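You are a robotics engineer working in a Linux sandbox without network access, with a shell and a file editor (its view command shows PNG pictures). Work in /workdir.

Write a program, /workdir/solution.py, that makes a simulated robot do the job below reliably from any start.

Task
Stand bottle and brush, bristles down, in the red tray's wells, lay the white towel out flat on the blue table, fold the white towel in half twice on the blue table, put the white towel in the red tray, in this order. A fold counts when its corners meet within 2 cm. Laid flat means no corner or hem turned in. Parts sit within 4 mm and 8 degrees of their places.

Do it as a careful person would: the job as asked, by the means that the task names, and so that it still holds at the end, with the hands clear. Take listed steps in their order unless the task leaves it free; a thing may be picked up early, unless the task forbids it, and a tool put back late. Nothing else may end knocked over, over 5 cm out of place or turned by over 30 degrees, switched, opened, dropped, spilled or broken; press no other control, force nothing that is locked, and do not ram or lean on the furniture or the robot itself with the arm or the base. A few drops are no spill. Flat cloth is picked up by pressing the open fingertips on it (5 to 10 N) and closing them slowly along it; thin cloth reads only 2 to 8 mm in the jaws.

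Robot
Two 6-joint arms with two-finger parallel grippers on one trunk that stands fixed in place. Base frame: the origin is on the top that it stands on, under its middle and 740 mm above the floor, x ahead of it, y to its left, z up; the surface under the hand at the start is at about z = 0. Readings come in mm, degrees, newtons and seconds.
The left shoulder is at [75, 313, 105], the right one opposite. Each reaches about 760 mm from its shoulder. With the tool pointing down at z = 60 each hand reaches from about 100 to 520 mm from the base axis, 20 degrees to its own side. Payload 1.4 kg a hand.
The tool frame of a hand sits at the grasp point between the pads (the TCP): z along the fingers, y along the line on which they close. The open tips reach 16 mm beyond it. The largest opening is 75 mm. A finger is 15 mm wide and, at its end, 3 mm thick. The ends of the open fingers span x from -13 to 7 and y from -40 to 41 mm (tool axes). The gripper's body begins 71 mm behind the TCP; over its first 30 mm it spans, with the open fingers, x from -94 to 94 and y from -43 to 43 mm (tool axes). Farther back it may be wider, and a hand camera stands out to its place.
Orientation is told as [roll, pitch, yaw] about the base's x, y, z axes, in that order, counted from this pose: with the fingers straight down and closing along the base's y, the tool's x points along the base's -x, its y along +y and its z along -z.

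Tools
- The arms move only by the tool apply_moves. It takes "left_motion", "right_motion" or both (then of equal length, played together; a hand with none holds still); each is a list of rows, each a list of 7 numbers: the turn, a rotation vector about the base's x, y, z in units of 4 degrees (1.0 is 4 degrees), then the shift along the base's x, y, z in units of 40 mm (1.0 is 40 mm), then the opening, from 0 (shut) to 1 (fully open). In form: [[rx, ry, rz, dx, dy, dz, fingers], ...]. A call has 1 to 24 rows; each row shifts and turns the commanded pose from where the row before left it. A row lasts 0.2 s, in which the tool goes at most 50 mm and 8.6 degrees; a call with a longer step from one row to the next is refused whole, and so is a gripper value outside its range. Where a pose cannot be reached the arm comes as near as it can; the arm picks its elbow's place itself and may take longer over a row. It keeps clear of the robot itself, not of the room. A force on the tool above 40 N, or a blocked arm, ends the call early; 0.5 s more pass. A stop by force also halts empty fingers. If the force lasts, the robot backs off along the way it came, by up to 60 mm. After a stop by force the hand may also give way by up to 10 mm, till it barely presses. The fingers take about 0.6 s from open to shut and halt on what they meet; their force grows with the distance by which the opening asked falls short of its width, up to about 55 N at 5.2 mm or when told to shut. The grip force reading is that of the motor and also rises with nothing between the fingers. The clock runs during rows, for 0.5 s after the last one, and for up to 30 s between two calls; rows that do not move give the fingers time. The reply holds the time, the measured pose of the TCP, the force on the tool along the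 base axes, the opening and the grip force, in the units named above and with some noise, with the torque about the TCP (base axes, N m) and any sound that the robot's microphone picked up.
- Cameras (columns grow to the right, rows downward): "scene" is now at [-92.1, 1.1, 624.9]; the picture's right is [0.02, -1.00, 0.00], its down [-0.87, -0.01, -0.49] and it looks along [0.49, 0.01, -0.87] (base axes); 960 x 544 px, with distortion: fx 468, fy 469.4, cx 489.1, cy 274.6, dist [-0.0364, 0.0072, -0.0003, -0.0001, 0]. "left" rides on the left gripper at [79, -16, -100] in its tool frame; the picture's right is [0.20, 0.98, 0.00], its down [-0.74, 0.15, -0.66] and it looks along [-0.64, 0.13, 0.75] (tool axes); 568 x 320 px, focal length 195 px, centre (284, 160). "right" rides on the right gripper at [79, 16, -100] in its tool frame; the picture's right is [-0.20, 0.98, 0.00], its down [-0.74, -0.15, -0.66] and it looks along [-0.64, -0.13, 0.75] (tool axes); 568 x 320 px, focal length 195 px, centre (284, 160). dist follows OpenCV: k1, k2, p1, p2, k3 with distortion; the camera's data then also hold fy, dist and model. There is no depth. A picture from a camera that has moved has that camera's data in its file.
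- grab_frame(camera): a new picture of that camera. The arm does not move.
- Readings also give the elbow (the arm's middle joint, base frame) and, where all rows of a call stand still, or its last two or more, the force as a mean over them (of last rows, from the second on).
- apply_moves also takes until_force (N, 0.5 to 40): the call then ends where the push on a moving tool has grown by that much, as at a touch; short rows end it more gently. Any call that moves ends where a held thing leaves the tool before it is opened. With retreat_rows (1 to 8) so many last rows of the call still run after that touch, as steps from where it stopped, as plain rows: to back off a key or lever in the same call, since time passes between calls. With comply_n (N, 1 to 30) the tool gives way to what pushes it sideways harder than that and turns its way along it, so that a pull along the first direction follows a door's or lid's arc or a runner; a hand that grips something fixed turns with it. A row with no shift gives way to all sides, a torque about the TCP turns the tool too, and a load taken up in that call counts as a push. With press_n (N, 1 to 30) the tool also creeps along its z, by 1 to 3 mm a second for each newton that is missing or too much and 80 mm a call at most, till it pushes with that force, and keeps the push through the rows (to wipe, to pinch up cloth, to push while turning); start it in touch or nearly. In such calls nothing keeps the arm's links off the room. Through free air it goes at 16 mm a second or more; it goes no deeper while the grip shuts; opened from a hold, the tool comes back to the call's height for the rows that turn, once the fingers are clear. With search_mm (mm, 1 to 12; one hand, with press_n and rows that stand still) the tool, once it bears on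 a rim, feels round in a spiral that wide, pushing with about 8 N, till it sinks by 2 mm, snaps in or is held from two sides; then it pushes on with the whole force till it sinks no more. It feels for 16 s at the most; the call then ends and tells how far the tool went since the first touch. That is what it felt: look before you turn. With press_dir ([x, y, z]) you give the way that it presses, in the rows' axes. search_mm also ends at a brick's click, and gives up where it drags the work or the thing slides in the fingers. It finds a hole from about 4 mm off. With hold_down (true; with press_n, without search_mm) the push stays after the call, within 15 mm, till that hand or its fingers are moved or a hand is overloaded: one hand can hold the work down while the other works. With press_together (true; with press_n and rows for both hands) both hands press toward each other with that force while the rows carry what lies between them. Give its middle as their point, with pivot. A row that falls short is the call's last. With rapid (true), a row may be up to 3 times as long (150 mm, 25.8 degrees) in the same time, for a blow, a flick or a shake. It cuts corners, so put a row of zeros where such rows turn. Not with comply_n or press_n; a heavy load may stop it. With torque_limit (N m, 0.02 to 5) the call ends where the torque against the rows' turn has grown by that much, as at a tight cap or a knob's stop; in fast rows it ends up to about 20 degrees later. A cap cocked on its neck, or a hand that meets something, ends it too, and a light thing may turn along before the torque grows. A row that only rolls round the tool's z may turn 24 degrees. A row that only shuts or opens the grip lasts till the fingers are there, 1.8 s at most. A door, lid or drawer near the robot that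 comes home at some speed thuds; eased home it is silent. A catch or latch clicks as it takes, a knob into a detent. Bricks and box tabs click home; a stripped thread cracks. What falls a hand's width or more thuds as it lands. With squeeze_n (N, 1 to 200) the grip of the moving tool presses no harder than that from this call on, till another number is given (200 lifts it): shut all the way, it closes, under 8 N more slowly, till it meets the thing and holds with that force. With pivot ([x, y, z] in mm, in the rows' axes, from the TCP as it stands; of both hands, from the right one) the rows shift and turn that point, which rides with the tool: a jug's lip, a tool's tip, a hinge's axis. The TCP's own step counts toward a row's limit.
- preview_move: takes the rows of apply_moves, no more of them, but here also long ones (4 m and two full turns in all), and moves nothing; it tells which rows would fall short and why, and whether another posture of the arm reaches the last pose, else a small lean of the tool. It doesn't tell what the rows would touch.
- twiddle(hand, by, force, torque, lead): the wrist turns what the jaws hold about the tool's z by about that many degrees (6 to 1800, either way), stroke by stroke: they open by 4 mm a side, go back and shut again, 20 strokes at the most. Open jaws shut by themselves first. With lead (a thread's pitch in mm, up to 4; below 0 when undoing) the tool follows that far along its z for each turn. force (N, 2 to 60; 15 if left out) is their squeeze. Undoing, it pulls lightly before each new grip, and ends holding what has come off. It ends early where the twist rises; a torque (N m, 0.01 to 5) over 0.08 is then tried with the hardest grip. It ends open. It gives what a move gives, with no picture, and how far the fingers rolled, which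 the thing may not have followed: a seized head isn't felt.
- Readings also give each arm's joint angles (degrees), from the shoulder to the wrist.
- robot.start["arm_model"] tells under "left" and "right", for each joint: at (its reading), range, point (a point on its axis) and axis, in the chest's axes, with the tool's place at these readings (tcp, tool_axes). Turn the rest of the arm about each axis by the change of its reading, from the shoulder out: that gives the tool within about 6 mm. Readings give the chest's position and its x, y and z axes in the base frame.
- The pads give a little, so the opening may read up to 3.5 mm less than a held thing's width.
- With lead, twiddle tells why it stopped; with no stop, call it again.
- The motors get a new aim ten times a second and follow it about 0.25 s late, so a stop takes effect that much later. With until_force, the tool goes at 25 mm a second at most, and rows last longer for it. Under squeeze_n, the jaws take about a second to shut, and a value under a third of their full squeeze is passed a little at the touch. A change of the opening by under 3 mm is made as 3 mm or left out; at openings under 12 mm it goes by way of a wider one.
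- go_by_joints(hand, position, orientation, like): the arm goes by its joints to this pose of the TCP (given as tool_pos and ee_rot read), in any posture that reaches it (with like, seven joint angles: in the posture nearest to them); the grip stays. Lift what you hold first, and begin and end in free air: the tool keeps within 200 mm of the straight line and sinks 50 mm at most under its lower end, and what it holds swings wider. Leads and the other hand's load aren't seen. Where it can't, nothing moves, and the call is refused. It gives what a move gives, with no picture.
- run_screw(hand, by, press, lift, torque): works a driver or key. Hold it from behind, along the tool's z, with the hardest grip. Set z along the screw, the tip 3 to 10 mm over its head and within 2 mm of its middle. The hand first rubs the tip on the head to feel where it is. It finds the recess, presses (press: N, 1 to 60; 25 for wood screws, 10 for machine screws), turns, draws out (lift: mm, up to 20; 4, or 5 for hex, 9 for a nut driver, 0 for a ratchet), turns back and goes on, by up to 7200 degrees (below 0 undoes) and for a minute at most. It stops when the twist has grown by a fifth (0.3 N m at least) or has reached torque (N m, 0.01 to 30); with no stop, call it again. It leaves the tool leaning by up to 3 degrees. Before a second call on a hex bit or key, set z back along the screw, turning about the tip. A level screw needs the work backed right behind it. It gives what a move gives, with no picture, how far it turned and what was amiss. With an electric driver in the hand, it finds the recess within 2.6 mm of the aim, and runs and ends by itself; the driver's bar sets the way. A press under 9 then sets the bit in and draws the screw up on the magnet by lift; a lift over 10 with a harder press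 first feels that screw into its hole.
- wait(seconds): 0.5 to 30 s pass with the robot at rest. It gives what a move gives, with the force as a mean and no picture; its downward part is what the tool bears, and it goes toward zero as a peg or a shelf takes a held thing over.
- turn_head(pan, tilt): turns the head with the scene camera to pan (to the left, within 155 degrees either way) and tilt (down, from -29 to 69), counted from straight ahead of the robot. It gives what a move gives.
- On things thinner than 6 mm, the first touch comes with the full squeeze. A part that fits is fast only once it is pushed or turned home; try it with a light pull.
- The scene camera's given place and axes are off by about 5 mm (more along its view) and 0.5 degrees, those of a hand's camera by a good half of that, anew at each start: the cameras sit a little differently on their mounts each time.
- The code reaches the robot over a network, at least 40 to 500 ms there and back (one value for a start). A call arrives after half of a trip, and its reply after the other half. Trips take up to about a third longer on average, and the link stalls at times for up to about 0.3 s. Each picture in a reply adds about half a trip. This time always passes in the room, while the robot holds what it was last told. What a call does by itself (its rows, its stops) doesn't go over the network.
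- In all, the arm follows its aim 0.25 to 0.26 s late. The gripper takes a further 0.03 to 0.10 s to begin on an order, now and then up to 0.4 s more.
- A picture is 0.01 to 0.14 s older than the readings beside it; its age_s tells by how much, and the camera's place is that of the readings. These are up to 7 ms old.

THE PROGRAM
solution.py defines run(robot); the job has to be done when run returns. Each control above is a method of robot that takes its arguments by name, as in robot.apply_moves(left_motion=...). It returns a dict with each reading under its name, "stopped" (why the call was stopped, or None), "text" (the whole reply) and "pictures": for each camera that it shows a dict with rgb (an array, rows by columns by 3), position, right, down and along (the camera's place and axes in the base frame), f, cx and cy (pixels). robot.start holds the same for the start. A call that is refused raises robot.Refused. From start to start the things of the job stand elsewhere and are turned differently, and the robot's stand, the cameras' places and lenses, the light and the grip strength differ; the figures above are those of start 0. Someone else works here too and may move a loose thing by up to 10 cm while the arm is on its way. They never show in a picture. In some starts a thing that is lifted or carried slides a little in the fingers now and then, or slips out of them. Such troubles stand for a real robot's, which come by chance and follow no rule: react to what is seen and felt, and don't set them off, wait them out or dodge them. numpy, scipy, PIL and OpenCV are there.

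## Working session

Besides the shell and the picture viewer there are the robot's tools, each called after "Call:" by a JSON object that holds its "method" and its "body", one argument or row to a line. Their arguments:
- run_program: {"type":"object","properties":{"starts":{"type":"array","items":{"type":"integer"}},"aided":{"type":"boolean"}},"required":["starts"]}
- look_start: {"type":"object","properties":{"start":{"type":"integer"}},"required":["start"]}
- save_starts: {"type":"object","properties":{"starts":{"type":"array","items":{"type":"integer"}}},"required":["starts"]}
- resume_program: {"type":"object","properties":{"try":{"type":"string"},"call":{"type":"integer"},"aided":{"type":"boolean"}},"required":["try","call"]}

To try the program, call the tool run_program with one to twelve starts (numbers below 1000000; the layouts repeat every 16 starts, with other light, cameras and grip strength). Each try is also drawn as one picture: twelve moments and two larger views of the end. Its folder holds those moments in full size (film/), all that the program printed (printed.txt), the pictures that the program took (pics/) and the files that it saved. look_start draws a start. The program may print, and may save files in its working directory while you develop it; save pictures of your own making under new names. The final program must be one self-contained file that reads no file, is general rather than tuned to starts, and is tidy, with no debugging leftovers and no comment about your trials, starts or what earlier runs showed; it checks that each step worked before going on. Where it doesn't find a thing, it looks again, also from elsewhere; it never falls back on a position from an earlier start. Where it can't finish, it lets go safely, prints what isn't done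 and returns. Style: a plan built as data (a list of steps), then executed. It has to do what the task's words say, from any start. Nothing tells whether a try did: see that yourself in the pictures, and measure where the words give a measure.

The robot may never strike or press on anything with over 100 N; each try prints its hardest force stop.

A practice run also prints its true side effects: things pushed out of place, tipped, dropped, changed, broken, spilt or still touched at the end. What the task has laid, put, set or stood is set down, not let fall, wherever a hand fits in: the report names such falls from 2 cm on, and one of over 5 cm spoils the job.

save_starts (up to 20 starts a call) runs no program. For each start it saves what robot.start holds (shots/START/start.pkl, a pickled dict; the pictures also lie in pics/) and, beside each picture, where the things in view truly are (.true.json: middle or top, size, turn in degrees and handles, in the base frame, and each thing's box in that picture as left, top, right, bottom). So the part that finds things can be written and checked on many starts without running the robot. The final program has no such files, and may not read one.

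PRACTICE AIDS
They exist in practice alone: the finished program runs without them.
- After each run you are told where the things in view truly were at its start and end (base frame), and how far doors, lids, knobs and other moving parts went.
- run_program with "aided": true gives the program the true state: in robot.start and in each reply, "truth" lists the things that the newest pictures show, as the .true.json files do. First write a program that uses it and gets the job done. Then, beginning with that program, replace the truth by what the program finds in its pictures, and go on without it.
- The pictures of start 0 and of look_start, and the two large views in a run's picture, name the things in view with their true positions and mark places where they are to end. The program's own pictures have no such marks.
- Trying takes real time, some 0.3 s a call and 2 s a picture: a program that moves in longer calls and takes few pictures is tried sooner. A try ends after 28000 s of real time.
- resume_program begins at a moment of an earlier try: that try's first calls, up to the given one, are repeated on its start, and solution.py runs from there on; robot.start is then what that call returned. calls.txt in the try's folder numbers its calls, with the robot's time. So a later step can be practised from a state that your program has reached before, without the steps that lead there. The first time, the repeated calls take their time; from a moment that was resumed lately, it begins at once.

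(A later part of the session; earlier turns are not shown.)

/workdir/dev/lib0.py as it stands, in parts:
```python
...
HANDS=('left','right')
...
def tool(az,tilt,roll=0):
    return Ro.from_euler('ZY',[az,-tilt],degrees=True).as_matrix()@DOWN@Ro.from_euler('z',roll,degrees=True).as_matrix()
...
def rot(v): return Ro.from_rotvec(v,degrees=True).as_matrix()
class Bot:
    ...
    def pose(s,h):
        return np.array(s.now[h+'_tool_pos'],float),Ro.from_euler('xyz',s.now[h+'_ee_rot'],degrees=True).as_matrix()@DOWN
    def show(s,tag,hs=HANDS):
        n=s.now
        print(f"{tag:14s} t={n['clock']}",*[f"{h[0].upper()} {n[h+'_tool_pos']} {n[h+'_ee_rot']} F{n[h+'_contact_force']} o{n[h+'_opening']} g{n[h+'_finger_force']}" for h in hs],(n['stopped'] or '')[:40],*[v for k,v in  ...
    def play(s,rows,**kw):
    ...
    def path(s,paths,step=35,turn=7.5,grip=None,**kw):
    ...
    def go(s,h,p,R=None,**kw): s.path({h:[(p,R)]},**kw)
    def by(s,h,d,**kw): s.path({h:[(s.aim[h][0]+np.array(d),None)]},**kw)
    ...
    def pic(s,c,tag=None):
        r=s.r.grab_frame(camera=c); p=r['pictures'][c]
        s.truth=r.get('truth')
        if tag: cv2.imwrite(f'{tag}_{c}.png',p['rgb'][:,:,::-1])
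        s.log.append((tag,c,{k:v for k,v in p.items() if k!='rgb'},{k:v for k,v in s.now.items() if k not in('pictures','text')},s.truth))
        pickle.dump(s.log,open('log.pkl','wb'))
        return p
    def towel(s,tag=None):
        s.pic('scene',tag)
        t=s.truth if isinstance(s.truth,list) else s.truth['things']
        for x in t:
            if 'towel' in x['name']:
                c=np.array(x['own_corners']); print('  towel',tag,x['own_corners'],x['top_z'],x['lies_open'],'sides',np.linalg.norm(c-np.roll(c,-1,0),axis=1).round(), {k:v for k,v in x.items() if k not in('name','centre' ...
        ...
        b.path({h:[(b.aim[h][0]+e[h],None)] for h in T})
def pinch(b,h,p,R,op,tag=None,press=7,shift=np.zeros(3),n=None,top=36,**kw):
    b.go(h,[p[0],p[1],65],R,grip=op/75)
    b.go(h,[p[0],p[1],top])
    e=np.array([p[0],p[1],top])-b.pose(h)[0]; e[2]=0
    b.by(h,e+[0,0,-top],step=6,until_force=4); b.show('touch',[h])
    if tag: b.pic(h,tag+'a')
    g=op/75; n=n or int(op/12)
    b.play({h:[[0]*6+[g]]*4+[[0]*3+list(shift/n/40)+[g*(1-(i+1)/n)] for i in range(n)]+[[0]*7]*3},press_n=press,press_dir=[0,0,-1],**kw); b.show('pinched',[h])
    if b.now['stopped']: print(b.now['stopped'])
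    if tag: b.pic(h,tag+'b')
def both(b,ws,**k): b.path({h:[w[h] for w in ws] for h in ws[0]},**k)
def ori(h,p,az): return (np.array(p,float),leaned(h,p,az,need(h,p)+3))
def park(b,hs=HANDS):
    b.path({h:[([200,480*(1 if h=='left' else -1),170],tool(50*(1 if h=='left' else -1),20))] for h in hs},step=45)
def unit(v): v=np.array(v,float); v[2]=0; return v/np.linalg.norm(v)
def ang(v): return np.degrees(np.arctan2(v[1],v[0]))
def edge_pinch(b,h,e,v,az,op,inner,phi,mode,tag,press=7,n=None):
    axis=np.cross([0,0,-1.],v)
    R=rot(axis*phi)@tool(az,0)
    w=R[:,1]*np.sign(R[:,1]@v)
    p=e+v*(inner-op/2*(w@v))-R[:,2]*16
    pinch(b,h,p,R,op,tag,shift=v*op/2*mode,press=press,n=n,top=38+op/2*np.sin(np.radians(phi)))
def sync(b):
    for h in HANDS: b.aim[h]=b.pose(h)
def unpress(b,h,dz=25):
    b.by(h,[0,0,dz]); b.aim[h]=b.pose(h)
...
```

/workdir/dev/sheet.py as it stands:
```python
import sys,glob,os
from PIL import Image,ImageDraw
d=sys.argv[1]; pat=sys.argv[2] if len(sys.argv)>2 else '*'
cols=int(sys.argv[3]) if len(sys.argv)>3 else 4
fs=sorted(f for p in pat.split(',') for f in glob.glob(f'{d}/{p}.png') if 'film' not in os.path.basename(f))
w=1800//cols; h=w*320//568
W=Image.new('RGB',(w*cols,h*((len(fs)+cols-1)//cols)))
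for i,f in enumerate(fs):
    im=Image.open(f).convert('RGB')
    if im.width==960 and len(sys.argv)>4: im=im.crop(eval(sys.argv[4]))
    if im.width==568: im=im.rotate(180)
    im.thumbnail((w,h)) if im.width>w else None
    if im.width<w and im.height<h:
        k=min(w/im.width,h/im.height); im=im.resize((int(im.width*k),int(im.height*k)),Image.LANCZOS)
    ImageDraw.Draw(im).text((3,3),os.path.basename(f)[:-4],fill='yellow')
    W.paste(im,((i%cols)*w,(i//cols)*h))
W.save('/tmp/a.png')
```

View /tmp/a.png

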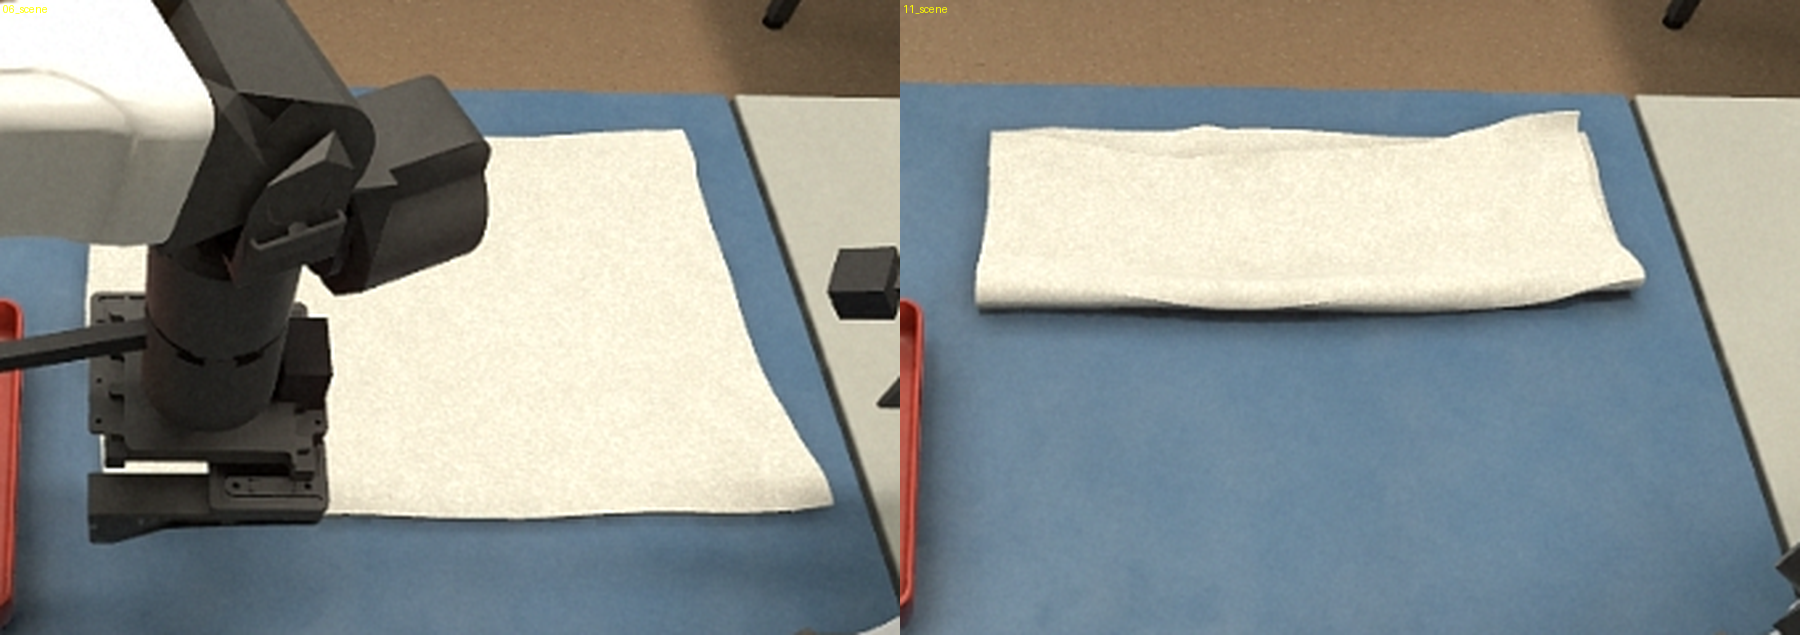

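```bash
cd /workdir; cat > dev/e8.py <<'E'
def touch(b,h,p,R,op,top=40):
    b.go(h,[p[0],p[1],70],R,grip=op/75)
    b.go(h,[p[0],p[1],top])
    e=np.array([p[0],p[1],top])-b.pose(h)[0]; e[2]=0
    b.by(h,e+[0,0,-top],step=6,until_force=4); b.show('touch',[h])
def run(robot):
    b=Bot(robot)
    c=b.towel('00')
    def look(tag,h='right'): b.show(tag,[h]); c=b.towel(tag); b.pic(h,tag); return c
    # pat
    p=c[0]+[-22,20,0]
    touch(b,'right',p,ori('right',np.r_[p[:2],40],0)[1],0); c=look('01')
    b.by('right',[0,0,50]); c=look('02')
    # pinch
    v=unit(c[2]-c[1]); u=np.array([v[1],-v[0],0])
    e=c[1]-u*55
    edge_pinch(b,'right',e,v,ang(u),50,34,10,.9,'03',n=6); unpress(b,'right',15)
    c=look('04')
    S=b.pose('right')[0]; E=c[2]-u*55-v*22
    def way(t,z): return ori('right',np.r_[(S+(E-S)*t)[:2],z],ang(u))
    b.path({'right':[way(.08,80),way(.28,150)]},step=18); look('05')
    b.path({'right':[way(.5,180),way(.7,150),way(.85,105)]},step=18); look('06')
    b.path({'right':[way(.95,62),way(1,40)]},step=10); look('07')
    b.play({'right':[[0]*6+[.6]]*2}); look('08')
    b.path({'right':[(b.aim['right'][0]+v*35,None),ori('right',b.aim['right'][0]+v*35+[0,0,70],0)]},step=12)
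    park(b); c=b.towel('09')
E
cat dev/lib0.py dev/e8.py > solution.py
```

```text
(no output)
```

Call:
{"method": "resume_program", "body": {
  "try": "011_start0",
  "call": 66,
  "aided": true
}}

```text
start 0: the program ran to its end; ended at 144 s after 33 calls; force stops 0; side effects: none; picture: runs/012_start0/film.png
truly, at the start (base frame, mm): green spotter bottle middle [471.0, 396.0, 62.0], turned 180.0 degrees; tamping brush middle [511.0, 201.0, 53.0], turned -144.0 degrees; white towel middle [343.0, -215.0, 9.0], its own corners [[350.0, -307.0, 9.0], [555.0, -96.0, 18.0], [234.0, -71.0, 3.0], [179.0, -355.0, 3.0]], 67% lying open; blue table top [265.0, 10.0, 0.0], turned -90.0 degrees; red tray top [265.0, 168.0, 4.0], turned 90.0 degrees; red tray middle [265.0, 200.0, 18.0], turned 90.0 degrees; red carpet disc middle [291.0, -570.0, 24.0], turned 90.0 degrees; blue carpet disc middle [237.0, -570.0, 24.0], turned 90.0 degrees; clear press plate middle [255.0, 830.0, 20.0], turned 90.0 degrees; disc stand middle [210.0, -570.0, 9.0], turned 90.0 degrees; clear press plate middle [165.0, 830.0, 20.0], turned 90.0 degrees; green carpet disc middle [183.0, -570.0, 24.0], turned 90.0 degrees; plate board middle [165.0, 830.0, 9.0], turned 90.0 degrees; collecting vial middle [300.0, -665.0, 28.0], turned 90.0 degrees; yellow carpet disc middle [129.0, -570.0, 24.0], turned 90.0 degrees; collecting vial middle [248.0, -665.0, 28.0], turned 90.0 degrees
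truly, at the end (base frame, mm): green spotter bottle middle [471.0, 396.0, 62.0], turned 180.0 degrees; tamping brush middle [511.0, 201.0, 53.0], turned -144.0 degrees; white towel middle [457.0, -207.0, 7.0], its own corners [[541.0, -404.0, 19.0], [540.0, -416.0, 3.0], [530.0, -5.0, 3.0], [519.0, -7.0, 16.0]], 52% lying open; blue table top [265.0, 10.0, 0.0], turned -90.0 degrees; red tray top [265.0, 168.0, 4.0], turned 90.0 degrees; green carpet disc middle [183.0, -570.0, 24.0], turned 90.0 degrees; blue carpet disc middle [237.0, -570.0, 24.0], turned 90.0 degrees; yellow carpet disc middle [129.0, -570.0, 24.0], turned 90.0 degrees; disc stand middle [210.0, -570.0, 9.0], turned 90.0 degrees; red carpet disc middle [291.0, -570.0, 24.0], turned 90.0 degrees; collecting vial middle [196.0, -665.0, 28.0], turned 90.0 degrees; collecting vial middle [248.0, -665.0, 28.0], turned 90.0 degrees; collecting vial middle [144.0, -665.0, 28.0], turned 90.0 degrees; collecting vial middle [300.0, -665.0, 28.0], turned 90.0 degrees; red tray middle [265.0, 200.0, 18.0], turned 90.0 degrees; white extractor lid middle [65.0, -745.0, 21.0], turned 90.0 degrees
  towel 00 [[544.0, -406.0, 21.0], [540.0, -417.0, 3.0], [530.0, -5.0, 3.0], [519.0, -7.0, 16.0]] 21.0 0.53 sides [ 21. 412.  17. 400.] {}
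touch          t=112.6 R [518.9, -384.5, 32.1] [-1.8, -8.1, -0.1] F[-5.1, 0.1, -1.5] o0.0 g42.9 stopped in row 3 (right hand): the force
01             t=112.6 R [518.9, -384.5, 32.1] [-1.8, -8.1, -0.1] F[-5.1, 0.1, -1.5] o0.0 g42.9 stopped in row 3 (right hand): the force
  towel 01 [[544.0, -406.0, 21.0], [540.0, -417.0, 3.0], [530.0, -5.0, 3.0], [519.0, -7.0, 16.0]] 21.0 0.53 sides [ 21. 412.  17. 400.] {}
02             t=114.6 R [518.3, -384.5, 86.7] [-1.7, -8.5, -0.1] F[-7.8, 1.4, -2.1] o0.0 g42.1 
  towel 02 [[544.0, -406.0, 21.0], [540.0, -417.0, 3.0], [530.0, -5.0, 3.0], [519.0, -7.0, 16.0]] 21.0 0.53 sides [ 21. 412.  17. 400.] {}
touch          t=118.6 R [497.8, -397.9, 42.8] [4.8, -3.0, 0.8] F[4.8, -0.3, 0.7] o49.6 g0.0 stopped in row 2 (right hand): the force
pinched        t=122.3 R [496.4, -380.7, 22.7] [5.0, -3.6, 0.9] F[6.1, -2.0, 3.8] o0.0 g14.2 
04             t=123.6 R [494.3, -379.5, 31.0] [5.1, -3.3, 0.9] F[-2.0, -0.1, -0.4] o0.0 g14.5 
  towel 04 [[541.0, -404.0, 19.0], [540.0, -416.0, 3.0], [530.0, -5.0, 3.0], [519.0, -7.0, 16.0]] 19.0 0.52 sides [ 20. 411.  17. 398.] {}
05             t=127.1 R [492.9, -279.8, 148.4] [0.7, -14.5, 1.6] F[-5.1, -0.2, -2.7] o0.0 g14.8 
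  towel 05 [[541.0, -404.0, 19.0], [540.0, -416.0, 3.0], [530.0, -5.0, 3.0], [519.0, -7.0, 16.0]] 19.0 0.52 sides [ 20. 411.  17. 398.] {}
06             t=131.4 R [482.0, -81.8, 119.7] [8.1, -16.6, 0.3] F[0.6, 0.5, 1.6] o0.0 g14.4 
  towel 06 [[541.0, -404.0, 19.0], [540.0, -416.0, 3.0], [530.0, -5.0, 3.0], [519.0, -7.0, 16.0]] 19.0 0.52 sides [ 20. 411.  17. 398.] {}
07             t=134.8 R [479.9, -27.5, 54.8] [8.6, -14.2, 0.3] F[1.0, -0.5, 0.9] o0.0 g14.7 
  towel 07 [[541.0, -404.0, 19.0], [540.0, -416.0, 3.0], [530.0, -5.0, 3.0], [519.0, -7.0, 16.0]] 19.0 0.52 sides [ 20. 411.  17. 398.] {}
08             t=136.9 R [479.3, -27.7, 50.6] [8.3, -13.7, 0.4] F[-4.4, -3.4, -0.2] o44.5 g0.1 
  towel 08 [[541.0, -404.0, 19.0], [540.0, -416.0, 3.0], [530.0, -5.0, 3.0], [519.0, -7.0, 16.0]] 19.0 0.52 sides [ 20. 411.  17. 398.] {}
  towel 09 [[541.0, -404.0, 19.0], [540.0, -416.0, 3.0], [530.0, -5.0, 3.0], [519.0, -7.0, 16.0]] 19.0 0.52 sides [ 20. 411.  17. 398.] {}
```

```bash
cd /workdir; python - <<'E'
s=open('dev/lib0.py').read()
a=s.index('def pinch('); e=s.index('def both(')
s=s[:a]+'''def land(b,h,p,R,op,press=7,top=40,tag=None):
    b.go(h,[p[0],p[1],70],R,grip=op/75)
    b.go(h,[p[0],p[1],top])
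    e=np.array([p[0],p[1],top])-b.pose(h)[0]
    if tag: b.show('hover',[h]); b.pic(h,tag+'h')
    b.by(h,e+[0,0,20-top],step=6,until_force=12); b.show('down',[h])
    b.play({h:[[0]*6+[op/75]]*7},press_n=press,press_dir=[0,0,-1]); b.show('pressed',[h])
def pinch(b,h,p,R,op,tag=None,press=7,shift=np.zeros(3),n=None,top=40,**kw):
    land(b,h,p,R,op,press,top,tag)
    if tag: b.pic(h,tag+'a')
    g=op/75; n=n or int(op/12)
    b.play({h:[[0]*6+[g]]*2+[[0]*3+list(shift/n/40)+[g*(1-(i+1)/n)] for i in range(n)]+[[0]*7]*3},press_n=press,press_dir=[0,0,-1],**kw); b.show('pinched',[h])
    if b.now['stopped']: print(b.now['stopped'])
    if tag: b.pic(h,tag+'b')
'''+s[e:]
s=s.replace("top=38+op/2","top=42+op/2")
open('dev/lib0.py','w').write(s)
E
cat > dev/e8.py <<'E'
def run(robot):
    b=Bot(robot)
    c=b.towel('00')
    def look(tag,h='right'): b.show(tag,[h]); c=b.towel(tag); b.pic(h,tag); return c
    # pat and slide
    P={'right':c[0]+[-30,25,0],'left':c[3]+[-25,-25,0]}
    for h in HANDS:
        land(b,h,P[h],ori(h,np.r_[P[h][:2],50],-45)[1],10,press=5)
    c=look('01')
    b.play({h:[[0,0,0,-15/40,0,0,10/75]]*10 for h in HANDS},press_n=5,press_dir=[0,0,-1]); b.show('slid')
    c=look('01x')
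    b.path({h:[(b.aim[h][0]+[0,0,60],None)] for h in HANDS}); sync(b)
    park(b,['left']); c=look('02')
    # pinch
    v=unit(c[2]-c[1]); u=np.array([v[1],-v[0],0])
    e=c[1]-u*55
    edge_pinch(b,'right',e,v,ang(u),50,34,10,.9,'03',n=6); unpress(b,'right',15)
    c=look('04')
    if b.now['right_opening']<1: return
    S=b.pose('right')[0]; E=c[2]-u*55-v*22
    def way(t,z): return ori('right',np.r_[(S+(E-S)*t)[:2],z],ang(u))
    b.path({'right':[way(.08,80),way(.28,150)]},step=18); look('05')
    b.path({'right':[way(.5,180),way(.7,150),way(.85,105)]},step=18); look('06')
    b.path({'right':[way(.95,62),way(1,40)]},step=10); look('07')
    b.play({'right':[[0]*6+[.6]]*2}); look('08')
    b.path({'right':[(b.aim['right'][0]+v*35,None),ori('right',b.aim['right'][0]+v*35+[0,0,70],0)]},step=12)
    park(b); c=b.towel('09')
E
cat dev/lib0.py dev/e8.py > solution.py
```

```text
(no output)
```

Call:
{"method": "resume_program", "body": {
  "try": "011_start0",
  "call": 66,
  "aided": true
}}

```text
start 0: the program ran to its end; ended at 167 s after 44 calls; force stops 0; side effects: none; picture: runs/013_start0/film.png
truly, at the start (base frame, mm): green spotter bottle middle [471.0, 396.0, 62.0], turned 180.0 degrees; tamping brush middle [511.0, 201.0, 53.0], turned -144.0 degrees; white towel middle [343.0, -215.0, 9.0], its own corners [[350.0, -307.0, 9.0], [555.0, -96.0, 18.0], [234.0, -71.0, 3.0], [179.0, -355.0, 3.0]], 67% lying open; blue table top [265.0, 10.0, 0.0], turned -90.0 degrees; red tray top [265.0, 168.0, 4.0], turned 90.0 degrees; red tray middle [265.0, 200.0, 18.0], turned 90.0 degrees; red carpet disc middle [291.0, -570.0, 24.0], turned 90.0 degrees; blue carpet disc middle [237.0, -570.0, 24.0], turned 90.0 degrees; clear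 press plate middle [255.0, 830.0, 20.0], turned 90.0 degrees; disc stand middle [210.0, -570.0, 9.0], turned 90.0 degrees; clear press plate middle [165.0, 830.0, 20.0], turned 90.0 degrees; green carpet disc middle [183.0, -570.0, 24.0], turned 90.0 degrees; plate board middle [165.0, 830.0, 9.0], turned 90.0 degrees; collecting vial middle [300.0, -665.0, 28.0], turned 90.0 degrees; yellow carpet disc middle [129.0, -570.0, 24.0], turned 90.0 degrees; collecting vial middle [248.0, -665.0, 28.0], turned 90.0 degrees
truly, at the end (base frame, mm): green spotter bottle middle [471.0, 396.0, 62.0], turned 180.0 degrees; tamping brush middle [511.0, 201.0, 53.0], turned -144.0 degrees; white towel middle [332.0, -102.0, 13.0], its own corners [[395.0, 4.0, 12.0], [382.0, -18.0, 49.0], [396.0, 1.0, 3.0], [384.0, 3.0, 11.0]], 27% lying open; blue table top [265.0, 10.0, 0.0], turned -90.0 degrees; red tray top [265.0, 168.0, 4.0], turned 90.0 degrees; green carpet disc middle [183.0, -570.0, 24.0], turned 90.0 degrees; blue carpet disc middle [237.0, -570.0, 24.0], turned 90.0 degrees; yellow carpet disc middle [129.0, -570.0, 24.0], turned 90.0 degrees; disc stand middle [210.0, -570.0, 9.0], turned 90.0 degrees; red carpet disc middle [291.0, -570.0, 24.0], turned 90.0 degrees; collecting vial middle [196.0, -665.0, 28.0], turned 90.0 degrees; collecting vial middle [144.0, -665.0, 28.0], turned 90.0 degrees; collecting vial middle [248.0, -665.0, 28.0], turned 90.0 degrees; collecting vial middle [300.0, -665.0, 28.0], turned 90.0 degrees; red tray middle [265.0, 201.0, 18.0], turned 90.0 degrees; white extractor lid middle [65.0, -745.0, 21.0], turned 90.0 degrees
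.0, 21.6] [5.7, -8.1, -45.3] F[0.3, -0.6, 5.1] o10.2 g0.0 
  towel 01 [[543.0, -402.0, 23.0], [542.0, -416.0, 4.0], [536.0, -11.0, 3.0], [525.0, -14.0, 13.0]] 23.0 0.52 sides [ 24. 405.  15. 389.] {}
slid           t=127.8 L [370.8, -51.6, 26.6] [5.4, -36.8, -46.0] F[3.8, -0.7, 5.8] o9.9 g0.0 R [397.0, -381.9, 20.4] [10.3, -13.0, -46.2] F[2.8, 0.0, 8.6] o10.2 g0.1 
01x            t=127.8 R [397.0, -381.9, 20.4] [10.3, -13.0, -46.2] F[2.8, 0.0, 8.6] o10.2 g0.1 
  towel 01x [[423.0, -404.0, 25.0], [426.0, -416.0, 5.0], [408.0, -26.0, 3.0], [398.0, -29.0, 13.0]] 25.0 0.49 sides [ 24. 390.  14. 376.] {}
02             t=133.2 R [363.3, -373.2, 56.5] [5.7, -6.0, -45.2] F[0.6, 1.3, -0.9] o10.5 g0.0 
  towel 02 [[409.0, -406.0, 21.0], [404.0, -416.0, 3.0], [391.0, 0.0, 3.0], [379.0, -1.0, 15.0]] 21.0 0.51 sides [ 21. 416.  17. 406.] {}
hover          t=137.2 R [350.1, -416.0, 59.0] [8.9, -1.4, 2.1] F[0.0, 0.7, 1.7] o50.3 g0.0 
down           t=139.9 R [348.7, -414.2, 20.0] [8.9, -1.4, 2.3] F[-0.3, 0.0, 3.8] o50.3 g0.0 
pressed        t=142.1 R [348.8, -414.2, 19.7] [8.9, -1.4, 2.3] F[3.0, -2.0, 8.3] o50.3 g0.1 
pinched        t=145.7 R [356.1, -395.3, 23.6] [8.3, -3.8, 2.1] F[1.2, -1.1, 9.0] o3.4 g55.0 
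04             t=147.0 R [350.8, -393.0, 26.3] [8.8, -2.5, 2.1] F[1.2, -1.6, 2.0] o3.4 g54.6 
  towel 04 [[406.0, -411.0, 20.0], [396.0, -420.0, 7.0], [395.0, -2.0, 3.0], [382.0, -3.0, 16.0]] 22.0 0.51 sides [ 19. 418.  18. 409.] {}
05             t=150.6 R [344.0, -285.6, 141.8] [1.4, -0.5, 1.8] F[-0.7, -1.1, -2.9] o3.4 g55.1 
  towel 05 [[398.0, -306.0, 129.0], [375.0, -326.0, 130.0], [395.0, -2.0, 3.0], [382.0, -3.0, 16.0]] 133.0 0.4 sides [ 30. 349.  18. 324.] {}
06             t=154.9 R [335.9, -80.8, 104.1] [2.3, -0.5, 1.7] F[-3.0, -2.1, -2.0] o3.4 g54.9 
  towel 06 [[399.0, -75.0, 83.0], [388.0, -95.0, 82.0], [395.0, -2.0, 3.0], [382.0, -3.0, 16.0]] 117.0 0.29 sides [ 23. 122.  18. 100.] {}
07             t=158.2 R [337.1, -23.6, 42.6] [3.0, -0.9, 1.7] F[0.1, -1.2, 0.7] o3.4 g55.1 
  towel 07 [[394.0, 3.0, 18.0], [356.0, -52.0, 50.0], [396.0, 1.0, 3.0], [383.0, 2.0, 11.0]] 66.0 0.27 sides [74. 81. 15. 13.] {}
08             t=160.3 R [338.1, -21.9, 41.9] [3.2, -1.1, 1.4] F[-1.2, -0.2, 0.9] o44.5 g0.0 
  towel 08 [[394.0, 4.0, 12.0], [354.0, -72.0, 30.0], [396.0, 1.0, 3.0], [384.0, 2.0, 11.0]] 54.0 0.27 sides [88. 88. 14. 10.] {}
  towel 09 [[395.0, 4.0, 12.0], [382.0, -18.0, 49.0], [396.0, 1.0, 3.0], [384.0, 3.0, 11.0]] 49.0 0.27 sides [45. 52. 15. 11.] {}
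```

```bash
cd /workdir; head -12 runs/013_start0/printed.txt; python dev/sheet.py runs/013_start0 '02_scene,03*,04*,05*,06*,07*,08*,09*' 4 '(460,130,800,330)'
```

```text
  towel 00 [[544.0, -406.0, 21.0], [540.0, -417.0, 3.0], [530.0, -5.0, 3.0], [519.0, -7.0, 16.0]] 21.0 0.53 sides [ 21. 412.  17. 400.] {}
down           t=114.3 L [498.6, -34.4, 27.2] [4.6, -30.8, -46.0] F[1.7, -0.8, 4.7] o9.9 g0.0 
pressed        t=116.4 L [500.9, -36.5, 26.6] [4.8, -31.7, -46.1] F[1.5, -1.3, 6.2] o9.9 g0.1 
down           t=122.0 R [513.9, -381.0, 23.0] [5.4, -8.1, -45.2] F[3.6, -1.4, 2.5] o10.5 g0.3 
pressed        t=124.2 R [514.9, -380.0, 21.6] [5.7, -8.1, -45.3] F[0.3, -0.6, 5.1] o10.2 g0.0 
01             t=124.2 R [514.9, -380.0, 21.6] [5.7, -8.1, -45.3] F[0.3, -0.6, 5.1] o10.2 g0.0 
  towel 01 [[543.0, -402.0, 23.0], [542.0, -416.0, 4.0], [536.0, -11.0, 3.0], [525.0, -14.0, 13.0]] 23.0 0.52 sides [ 24. 405.  15. 389.] {}
slid           t=127.8 L [370.8, -51.6, 26.6] [5.4, -36.8, -46.0] F[3.8, -0.7, 5.8] o9.9 g0.0 R [397.0, -381.9, 20.4] [10.3, -13.0, -46.2] F[2.8, 0.0, 8.6] o10.2 g0.1 
01x            t=127.8 R [397.0, -381.9, 20.4] [10.3, -13.0, -46.2] F[2.8, 0.0, 8.6] o10.2 g0.1 
  towel 01x [[423.0, -404.0, 25.0], [426.0, -416.0, 5.0], [408.0, -26.0, 3.0], [398.0, -29.0, 13.0]] 25.0 0.49 sides [ 24. 390.  14. 376.] {}
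02             t=133.2 R [363.3, -373.2, 56.5] [5.7, -6.0, -45.2] F[0.6, 1.3, -0.9] o10.5 g0.0 
  towel 02 [[409.0, -406.0, 21.0], [404.0, -416.0, 3.0], [391.0, 0.0, 3.0], [379.0, -1.0, 15.0]] 21.0 0.51 sides [ 21. 416.  17. 406.] {}
```

View /tmp/a.png

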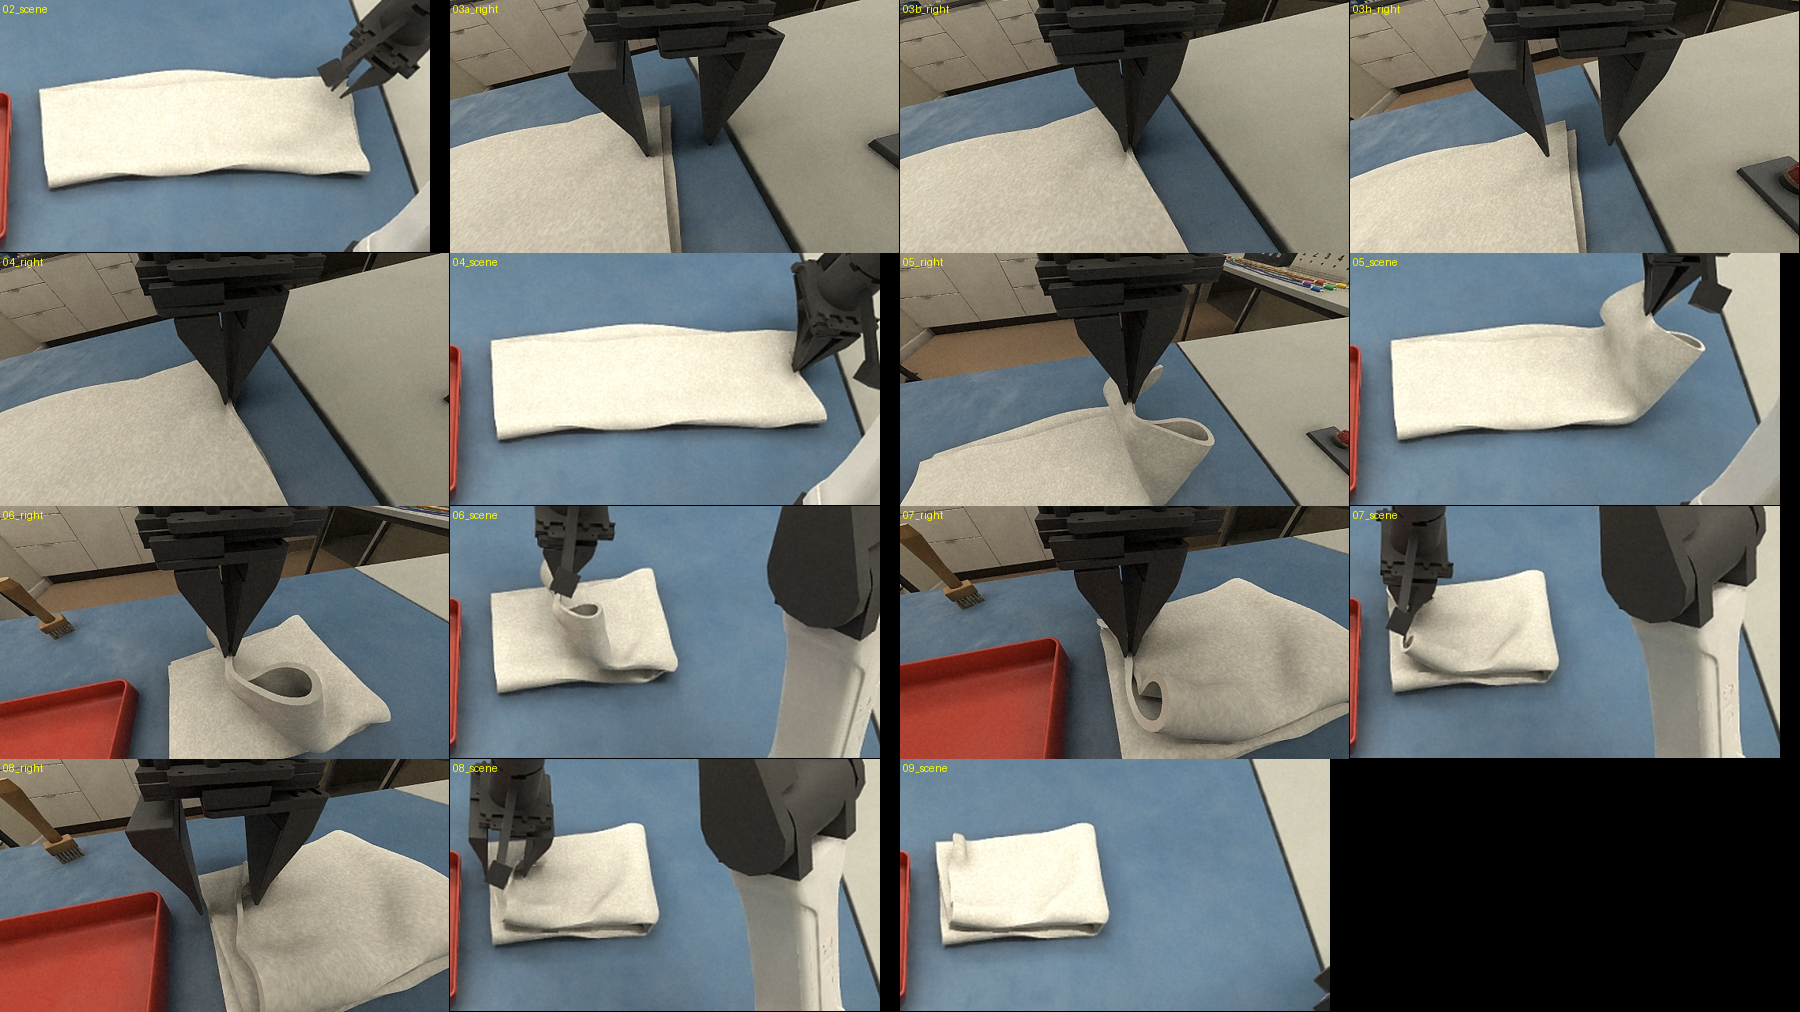

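```bash
cd /workdir; grep -n . runs/013_start0/calls.txt | sed -n 66,95p | tr '\n' ';'; cat > dev/e9.py <<'E'
def run(robot):
    b=Bot(robot)
    def look(tag,h='right'): b.show(tag,[h]); c=b.towel(tag); b.pic(h,tag); return c
    c=b.towel('02')
    v=unit(c[1]-c[2]); u=np.array([-v[1],v[0],0])
    e=c[2]-u*62
    b.go('right',[330,-200,120],tool(0,0))
    edge_pinch(b,'right',e,v,ang(u),50,34,10,.9,'03',n=6); unpress(b,'right',15)
    c=look('04')
    if b.now['right_opening']<1: return
    S=b.pose('right')[0]; E=c[1]-u*62-v*5
    def way(t,z,f): return (np.r_[(S+(E-S)*t)[:2],z],rot(np.cross([0,0,-1.],v)*-f)@tool(ang(u),0))
    b.path({'right':[way(.08,80,-8),way(.28,150,0)]},step=18); look('05')
    b.path({'right':[way(.5,180,15),way(.7,155,30),way(.85,110,40)]},step=18); look('06')
    b.path({'right':[way(.95,65,45),way(1,42,45)]},step=10); look('07')
    b.play({'right':[[0]*6+[.3]]*2}); look('08')
    b.path({'right':[(b.aim['right'][0]+v*25+[0,0,15],None),(b.aim['right'][0]+v*35+[0,0,70],None)]},step=12)
    park(b); c=b.towel('09')
E
cat dev/lib0.py dev/e9.py > solution.py
```

```text
66:66 106.5 s grab_frame;67:67 106.9 s grab_frame;68:68 111.5 s apply_moves;69:69 112.4 s apply_moves;70:70 114.3 s apply_moves;71:71 116.4 s apply_moves;72:72 119.1 s apply_moves;73:73 120.1 s apply_moves;74:74 122.0 s apply_moves;75:75 124.2 s apply_moves;76:76 124.5 s grab_frame;77:77 124.9 s grab_frame;78:78 127.8 s apply_moves;79:79 128.0 s grab_frame;80:80 128.4 s grab_frame;81:81 129.7 s apply_moves;82:82 133.2 s apply_moves;83:83 133.4 s grab_frame;84:84 133.9 s grab_frame;85:85 136.2 s apply_moves;86:86 137.2 s apply_moves;87:87 137.4 s grab_frame;88:88 139.9 s apply_moves;89:89 142.1 s apply_moves;90:90 142.6 s grab_frame;91:91 145.7 s apply_moves;92:92 146.0 s grab_frame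;93:93 147.0 s apply_moves;94:94 147.3 s grab_frame;95:95 147.7 s grab_frame;
```

Call:
{"method": "resume_program", "body": {
  "try": "013_start0",
  "call": 82,
  "aided": true
}}

```text
start 0: the program ran to its end; ended at 172 s after 28 calls; force stops 0; side effects: none; picture: runs/014_start0/film.png
truly, at the start (base frame, mm): green spotter bottle middle [471.0, 396.0, 62.0], turned 180.0 degrees; tamping brush middle [511.0, 201.0, 53.0], turned -144.0 degrees; white towel middle [343.0, -215.0, 9.0], its own corners [[350.0, -307.0, 9.0], [555.0, -96.0, 18.0], [234.0, -71.0, 3.0], [179.0, -355.0, 3.0]], 67% lying open; blue table top [265.0, 10.0, 0.0], turned -90.0 degrees; red tray top [265.0, 168.0, 4.0], turned 90.0 degrees; red tray middle [265.0, 200.0, 18.0], turned 90.0 degrees; red carpet disc middle [291.0, -570.0, 24.0], turned 90.0 degrees; blue carpet disc middle [237.0, -570.0, 24.0], turned 90.0 degrees; clear press plate middle [255.0, 830.0, 20.0], turned 90.0 degrees; disc stand middle [210.0, -570.0, 9.0], turned 90.0 degrees; clear press plate middle [165.0, 830.0, 20.0], turned 90.0 degrees; green carpet disc middle [183.0, -570.0, 24.0], turned 90.0 degrees; plate board middle [165.0, 830.0, 9.0], turned 90.0 degrees; collecting vial middle [300.0, -665.0, 28.0], turned 90.0 degrees; yellow carpet disc middle [129.0, -570.0, 24.0], turned 90.0 degrees; collecting vial middle [248.0, -665.0, 28.0], turned 90.0 degrees
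truly, at the end (base frame, mm): green spotter bottle middle [471.0, 396.0, 62.0], turned 180.0 degrees; tamping brush middle [511.0, 201.0, 53.0], turned -144.0 degrees; white towel middle [340.0, -311.0, 13.0], its own corners [[413.0, -403.0, 21.0], [411.0, -412.0, 3.0], [401.0, -403.0, 27.0], [391.0, -428.0, 11.0]], 27% lying open; blue table top [265.0, 10.0, 0.0], turned -90.0 degrees; red tray top [265.0, 168.0, 4.0], turned 90.0 degrees; green carpet disc middle [183.0, -570.0, 24.0], turned 90.0 degrees; blue carpet disc middle [237.0, -570.0, 24.0], turned 90.0 degrees; disc stand middle [210.0, -570.0, 9.0], turned 90.0 degrees; yellow carpet disc middle [129.0, -570.0, 24.0], turned 90.0 degrees; red carpet disc middle [291.0, -570.0, 24.0], turned 90.0 degrees; collecting vial middle [196.0, -665.0, 28.0], turned 90.0 degrees; collecting vial middle [144.0, -665.0, 28.0], turned 90.0 degrees; collecting vial middle [300.0, -665.0, 28.0], turned 90.0 degrees; red tray middle [265.0, 200.0, 18.0], turned 90.0 degrees; white extractor lid middle [65.0, -745.0, 21.0], turned 90.0 degrees; clear press plate middle [165.0, 830.0, 20.0], turned 90.0 degrees
  towel 02 [[409.0, -406.0, 21.0], [404.0, -416.0, 3.0], [391.0, 0.0, 3.0], [379.0, -1.0, 15.0]] 21.0 0.51 sides [ 21. 416.  17. 406.] {}
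hover          t=138.8 R [329.8, -11.9, 59.1] [-9.5, -1.1, 2.3] F[2.1, 1.9, 2.1] o50.7 g0.1 
down           t=141.5 R [330.9, -8.4, 23.0] [-9.5, -1.1, 2.1] F[1.7, 1.0, 5.0] o50.3 g0.2 
pressed        t=143.6 R [330.8, -8.2, 22.7] [-9.4, -1.2, 2.1] F[3.9, 3.3, 8.0] o50.3 g0.1 
pinched        t=147.0 R [331.9, -19.5, 23.5] [-8.1, -2.6, 2.3] F[2.1, 4.8, 9.8] o6.1 g44.8 
04             t=148.3 R [330.7, -24.7, 25.6] [-8.6, -1.8, 2.1] F[-0.2, 1.9, 1.7] o6.1 g44.5 
  towel 04 [[413.0, -401.0, 21.0], [410.0, -411.0, 3.0], [373.0, -5.0, 10.0], [369.0, -2.0, 17.0]] 41.0 0.5 sides [ 21. 408.   9. 401.] {}
05             t=151.9 R [336.2, -137.1, 141.2] [-2.5, 0.9, 1.9] F[4.6, 4.1, 2.4] o6.1 g43.9 
  towel 05 [[413.0, -401.0, 21.0], [409.0, -411.0, 3.0], [374.0, -99.0, 125.0], [374.0, -115.0, 135.0]] 143.0 0.39 sides [ 21. 337.  19. 310.] {}
06             t=156.4 R [343.5, -345.9, 114.3] [34.8, -0.1, 2.6] F[-1.1, 2.2, -0.3] o5.8 g42.6  row 15 (row 15: joint 4 at its end (1 is at the shoulder); short by 14.0 mm and 2.0 degrees)
  towel 06 [[413.0, -401.0, 21.0], [409.0, -411.0, 3.0], [389.0, -314.0, 114.0], [383.0, -329.0, 119.0]] 119.0 0.28 sides [ 21. 149.  17. 125.] {}
07             t=159.8 R [344.1, -399.3, 48.1] [41.3, 0.4, 2.5] F[-2.1, 2.6, -0.5] o5.8 g43.0 
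  towel 07 [[414.0, -402.0, 21.0], [411.0, -412.0, 3.0], [389.0, -374.0, 56.0], [382.0, -384.0, 56.0]] 56.0 0.26 sides [21. 69. 12. 51.] {}
08             t=166.4 R [345.1, -400.9, 47.1] [41.2, 0.3, 2.4] F[-2.2, 1.8, 1.3] o22.8 g0.1 
  towel 08 [[413.0, -402.0, 21.0], [410.0, -412.0, 3.0], [396.0, -394.0, 41.0], [388.0, -399.0, 53.0]] 53.0 0.26 sides [21. 44. 15. 41.] {}
  towel 09 [[413.0, -403.0, 21.0], [411.0, -412.0, 3.0], [401.0, -403.0, 27.0], [391.0, -428.0, 11.0]] 35.0 0.27 sides [20. 28. 31. 35.] {}
```

```bash
cd /workdir; python dev/sheet.py runs/014_start0 '03*,04*,05*,06*,07*,08*,09*' 4 '(460,130,800,330)'
```

```text
(no output)
```

View /tmp/a.png

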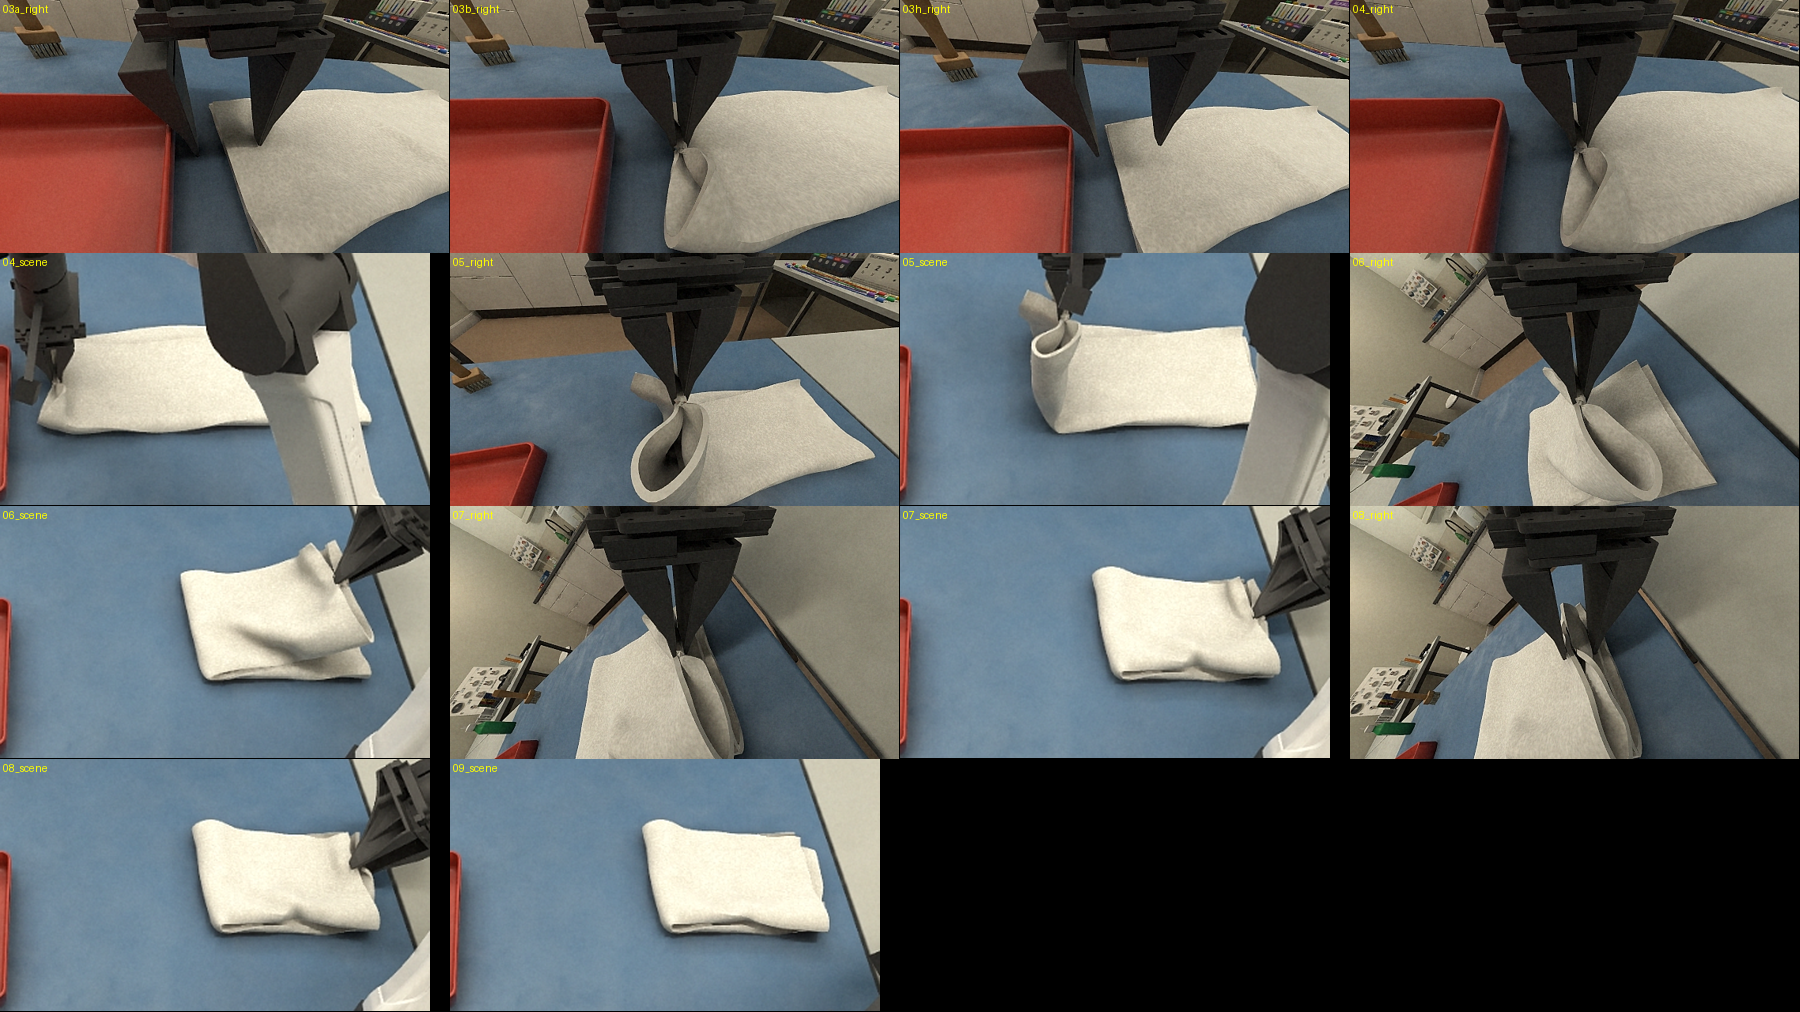

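```bash
cd /workdir; python -c "import mujoco" ; cat > dev/e9.py <<'E'
def run(robot):
    b=Bot(robot)
    def look(tag,h='right'): b.show(tag,[h]); c=b.towel(tag); b.pic(h,tag); return c
    c=b.towel('02')
    v=unit(c[1]-c[2]); u=np.array([-v[1],v[0],0])
    e=c[2]-u*30
    b.go('right',[330,-200,120],tool(0,0))
    edge_pinch(b,'right',e,v,ang(u),46,28,10,.9,'03',n=6); unpress(b,'right',15)
    c=look('04')
    if b.now['right_opening']<1: return
    S=b.pose('right')[0]; E=c[1]-u*27+v*0
    def way(t,z,f): return (np.r_[(S+(E-S)*t)[:2],z],rot(np.cross([0,0,-1.],v)*-f)@tool(ang(u),0))
    b.path({'right':[way(.08,80,-8),way(.28,150,0)]},step=18); look('05')
    b.path({'right':[way(.5,180,10),way(.7,155,20),way(.85,110,35)]},step=18); look('06')
    b.path({'right':[way(.95,65,45),way(1,36,45)]},step=10); look('07')
    b.play({'right':[[0]*6+[.3]]*2}); look('08')
    b.path({'right':[(b.aim['right'][0]+v*25+[0,0,15],None),(b.aim['right'][0]+v*35+[0,0,70],None)]},step=12)
    park(b); c=b.towel('09')
E
cat dev/lib0.py dev/e9.py > solution.py
```

```text
(no output)
```

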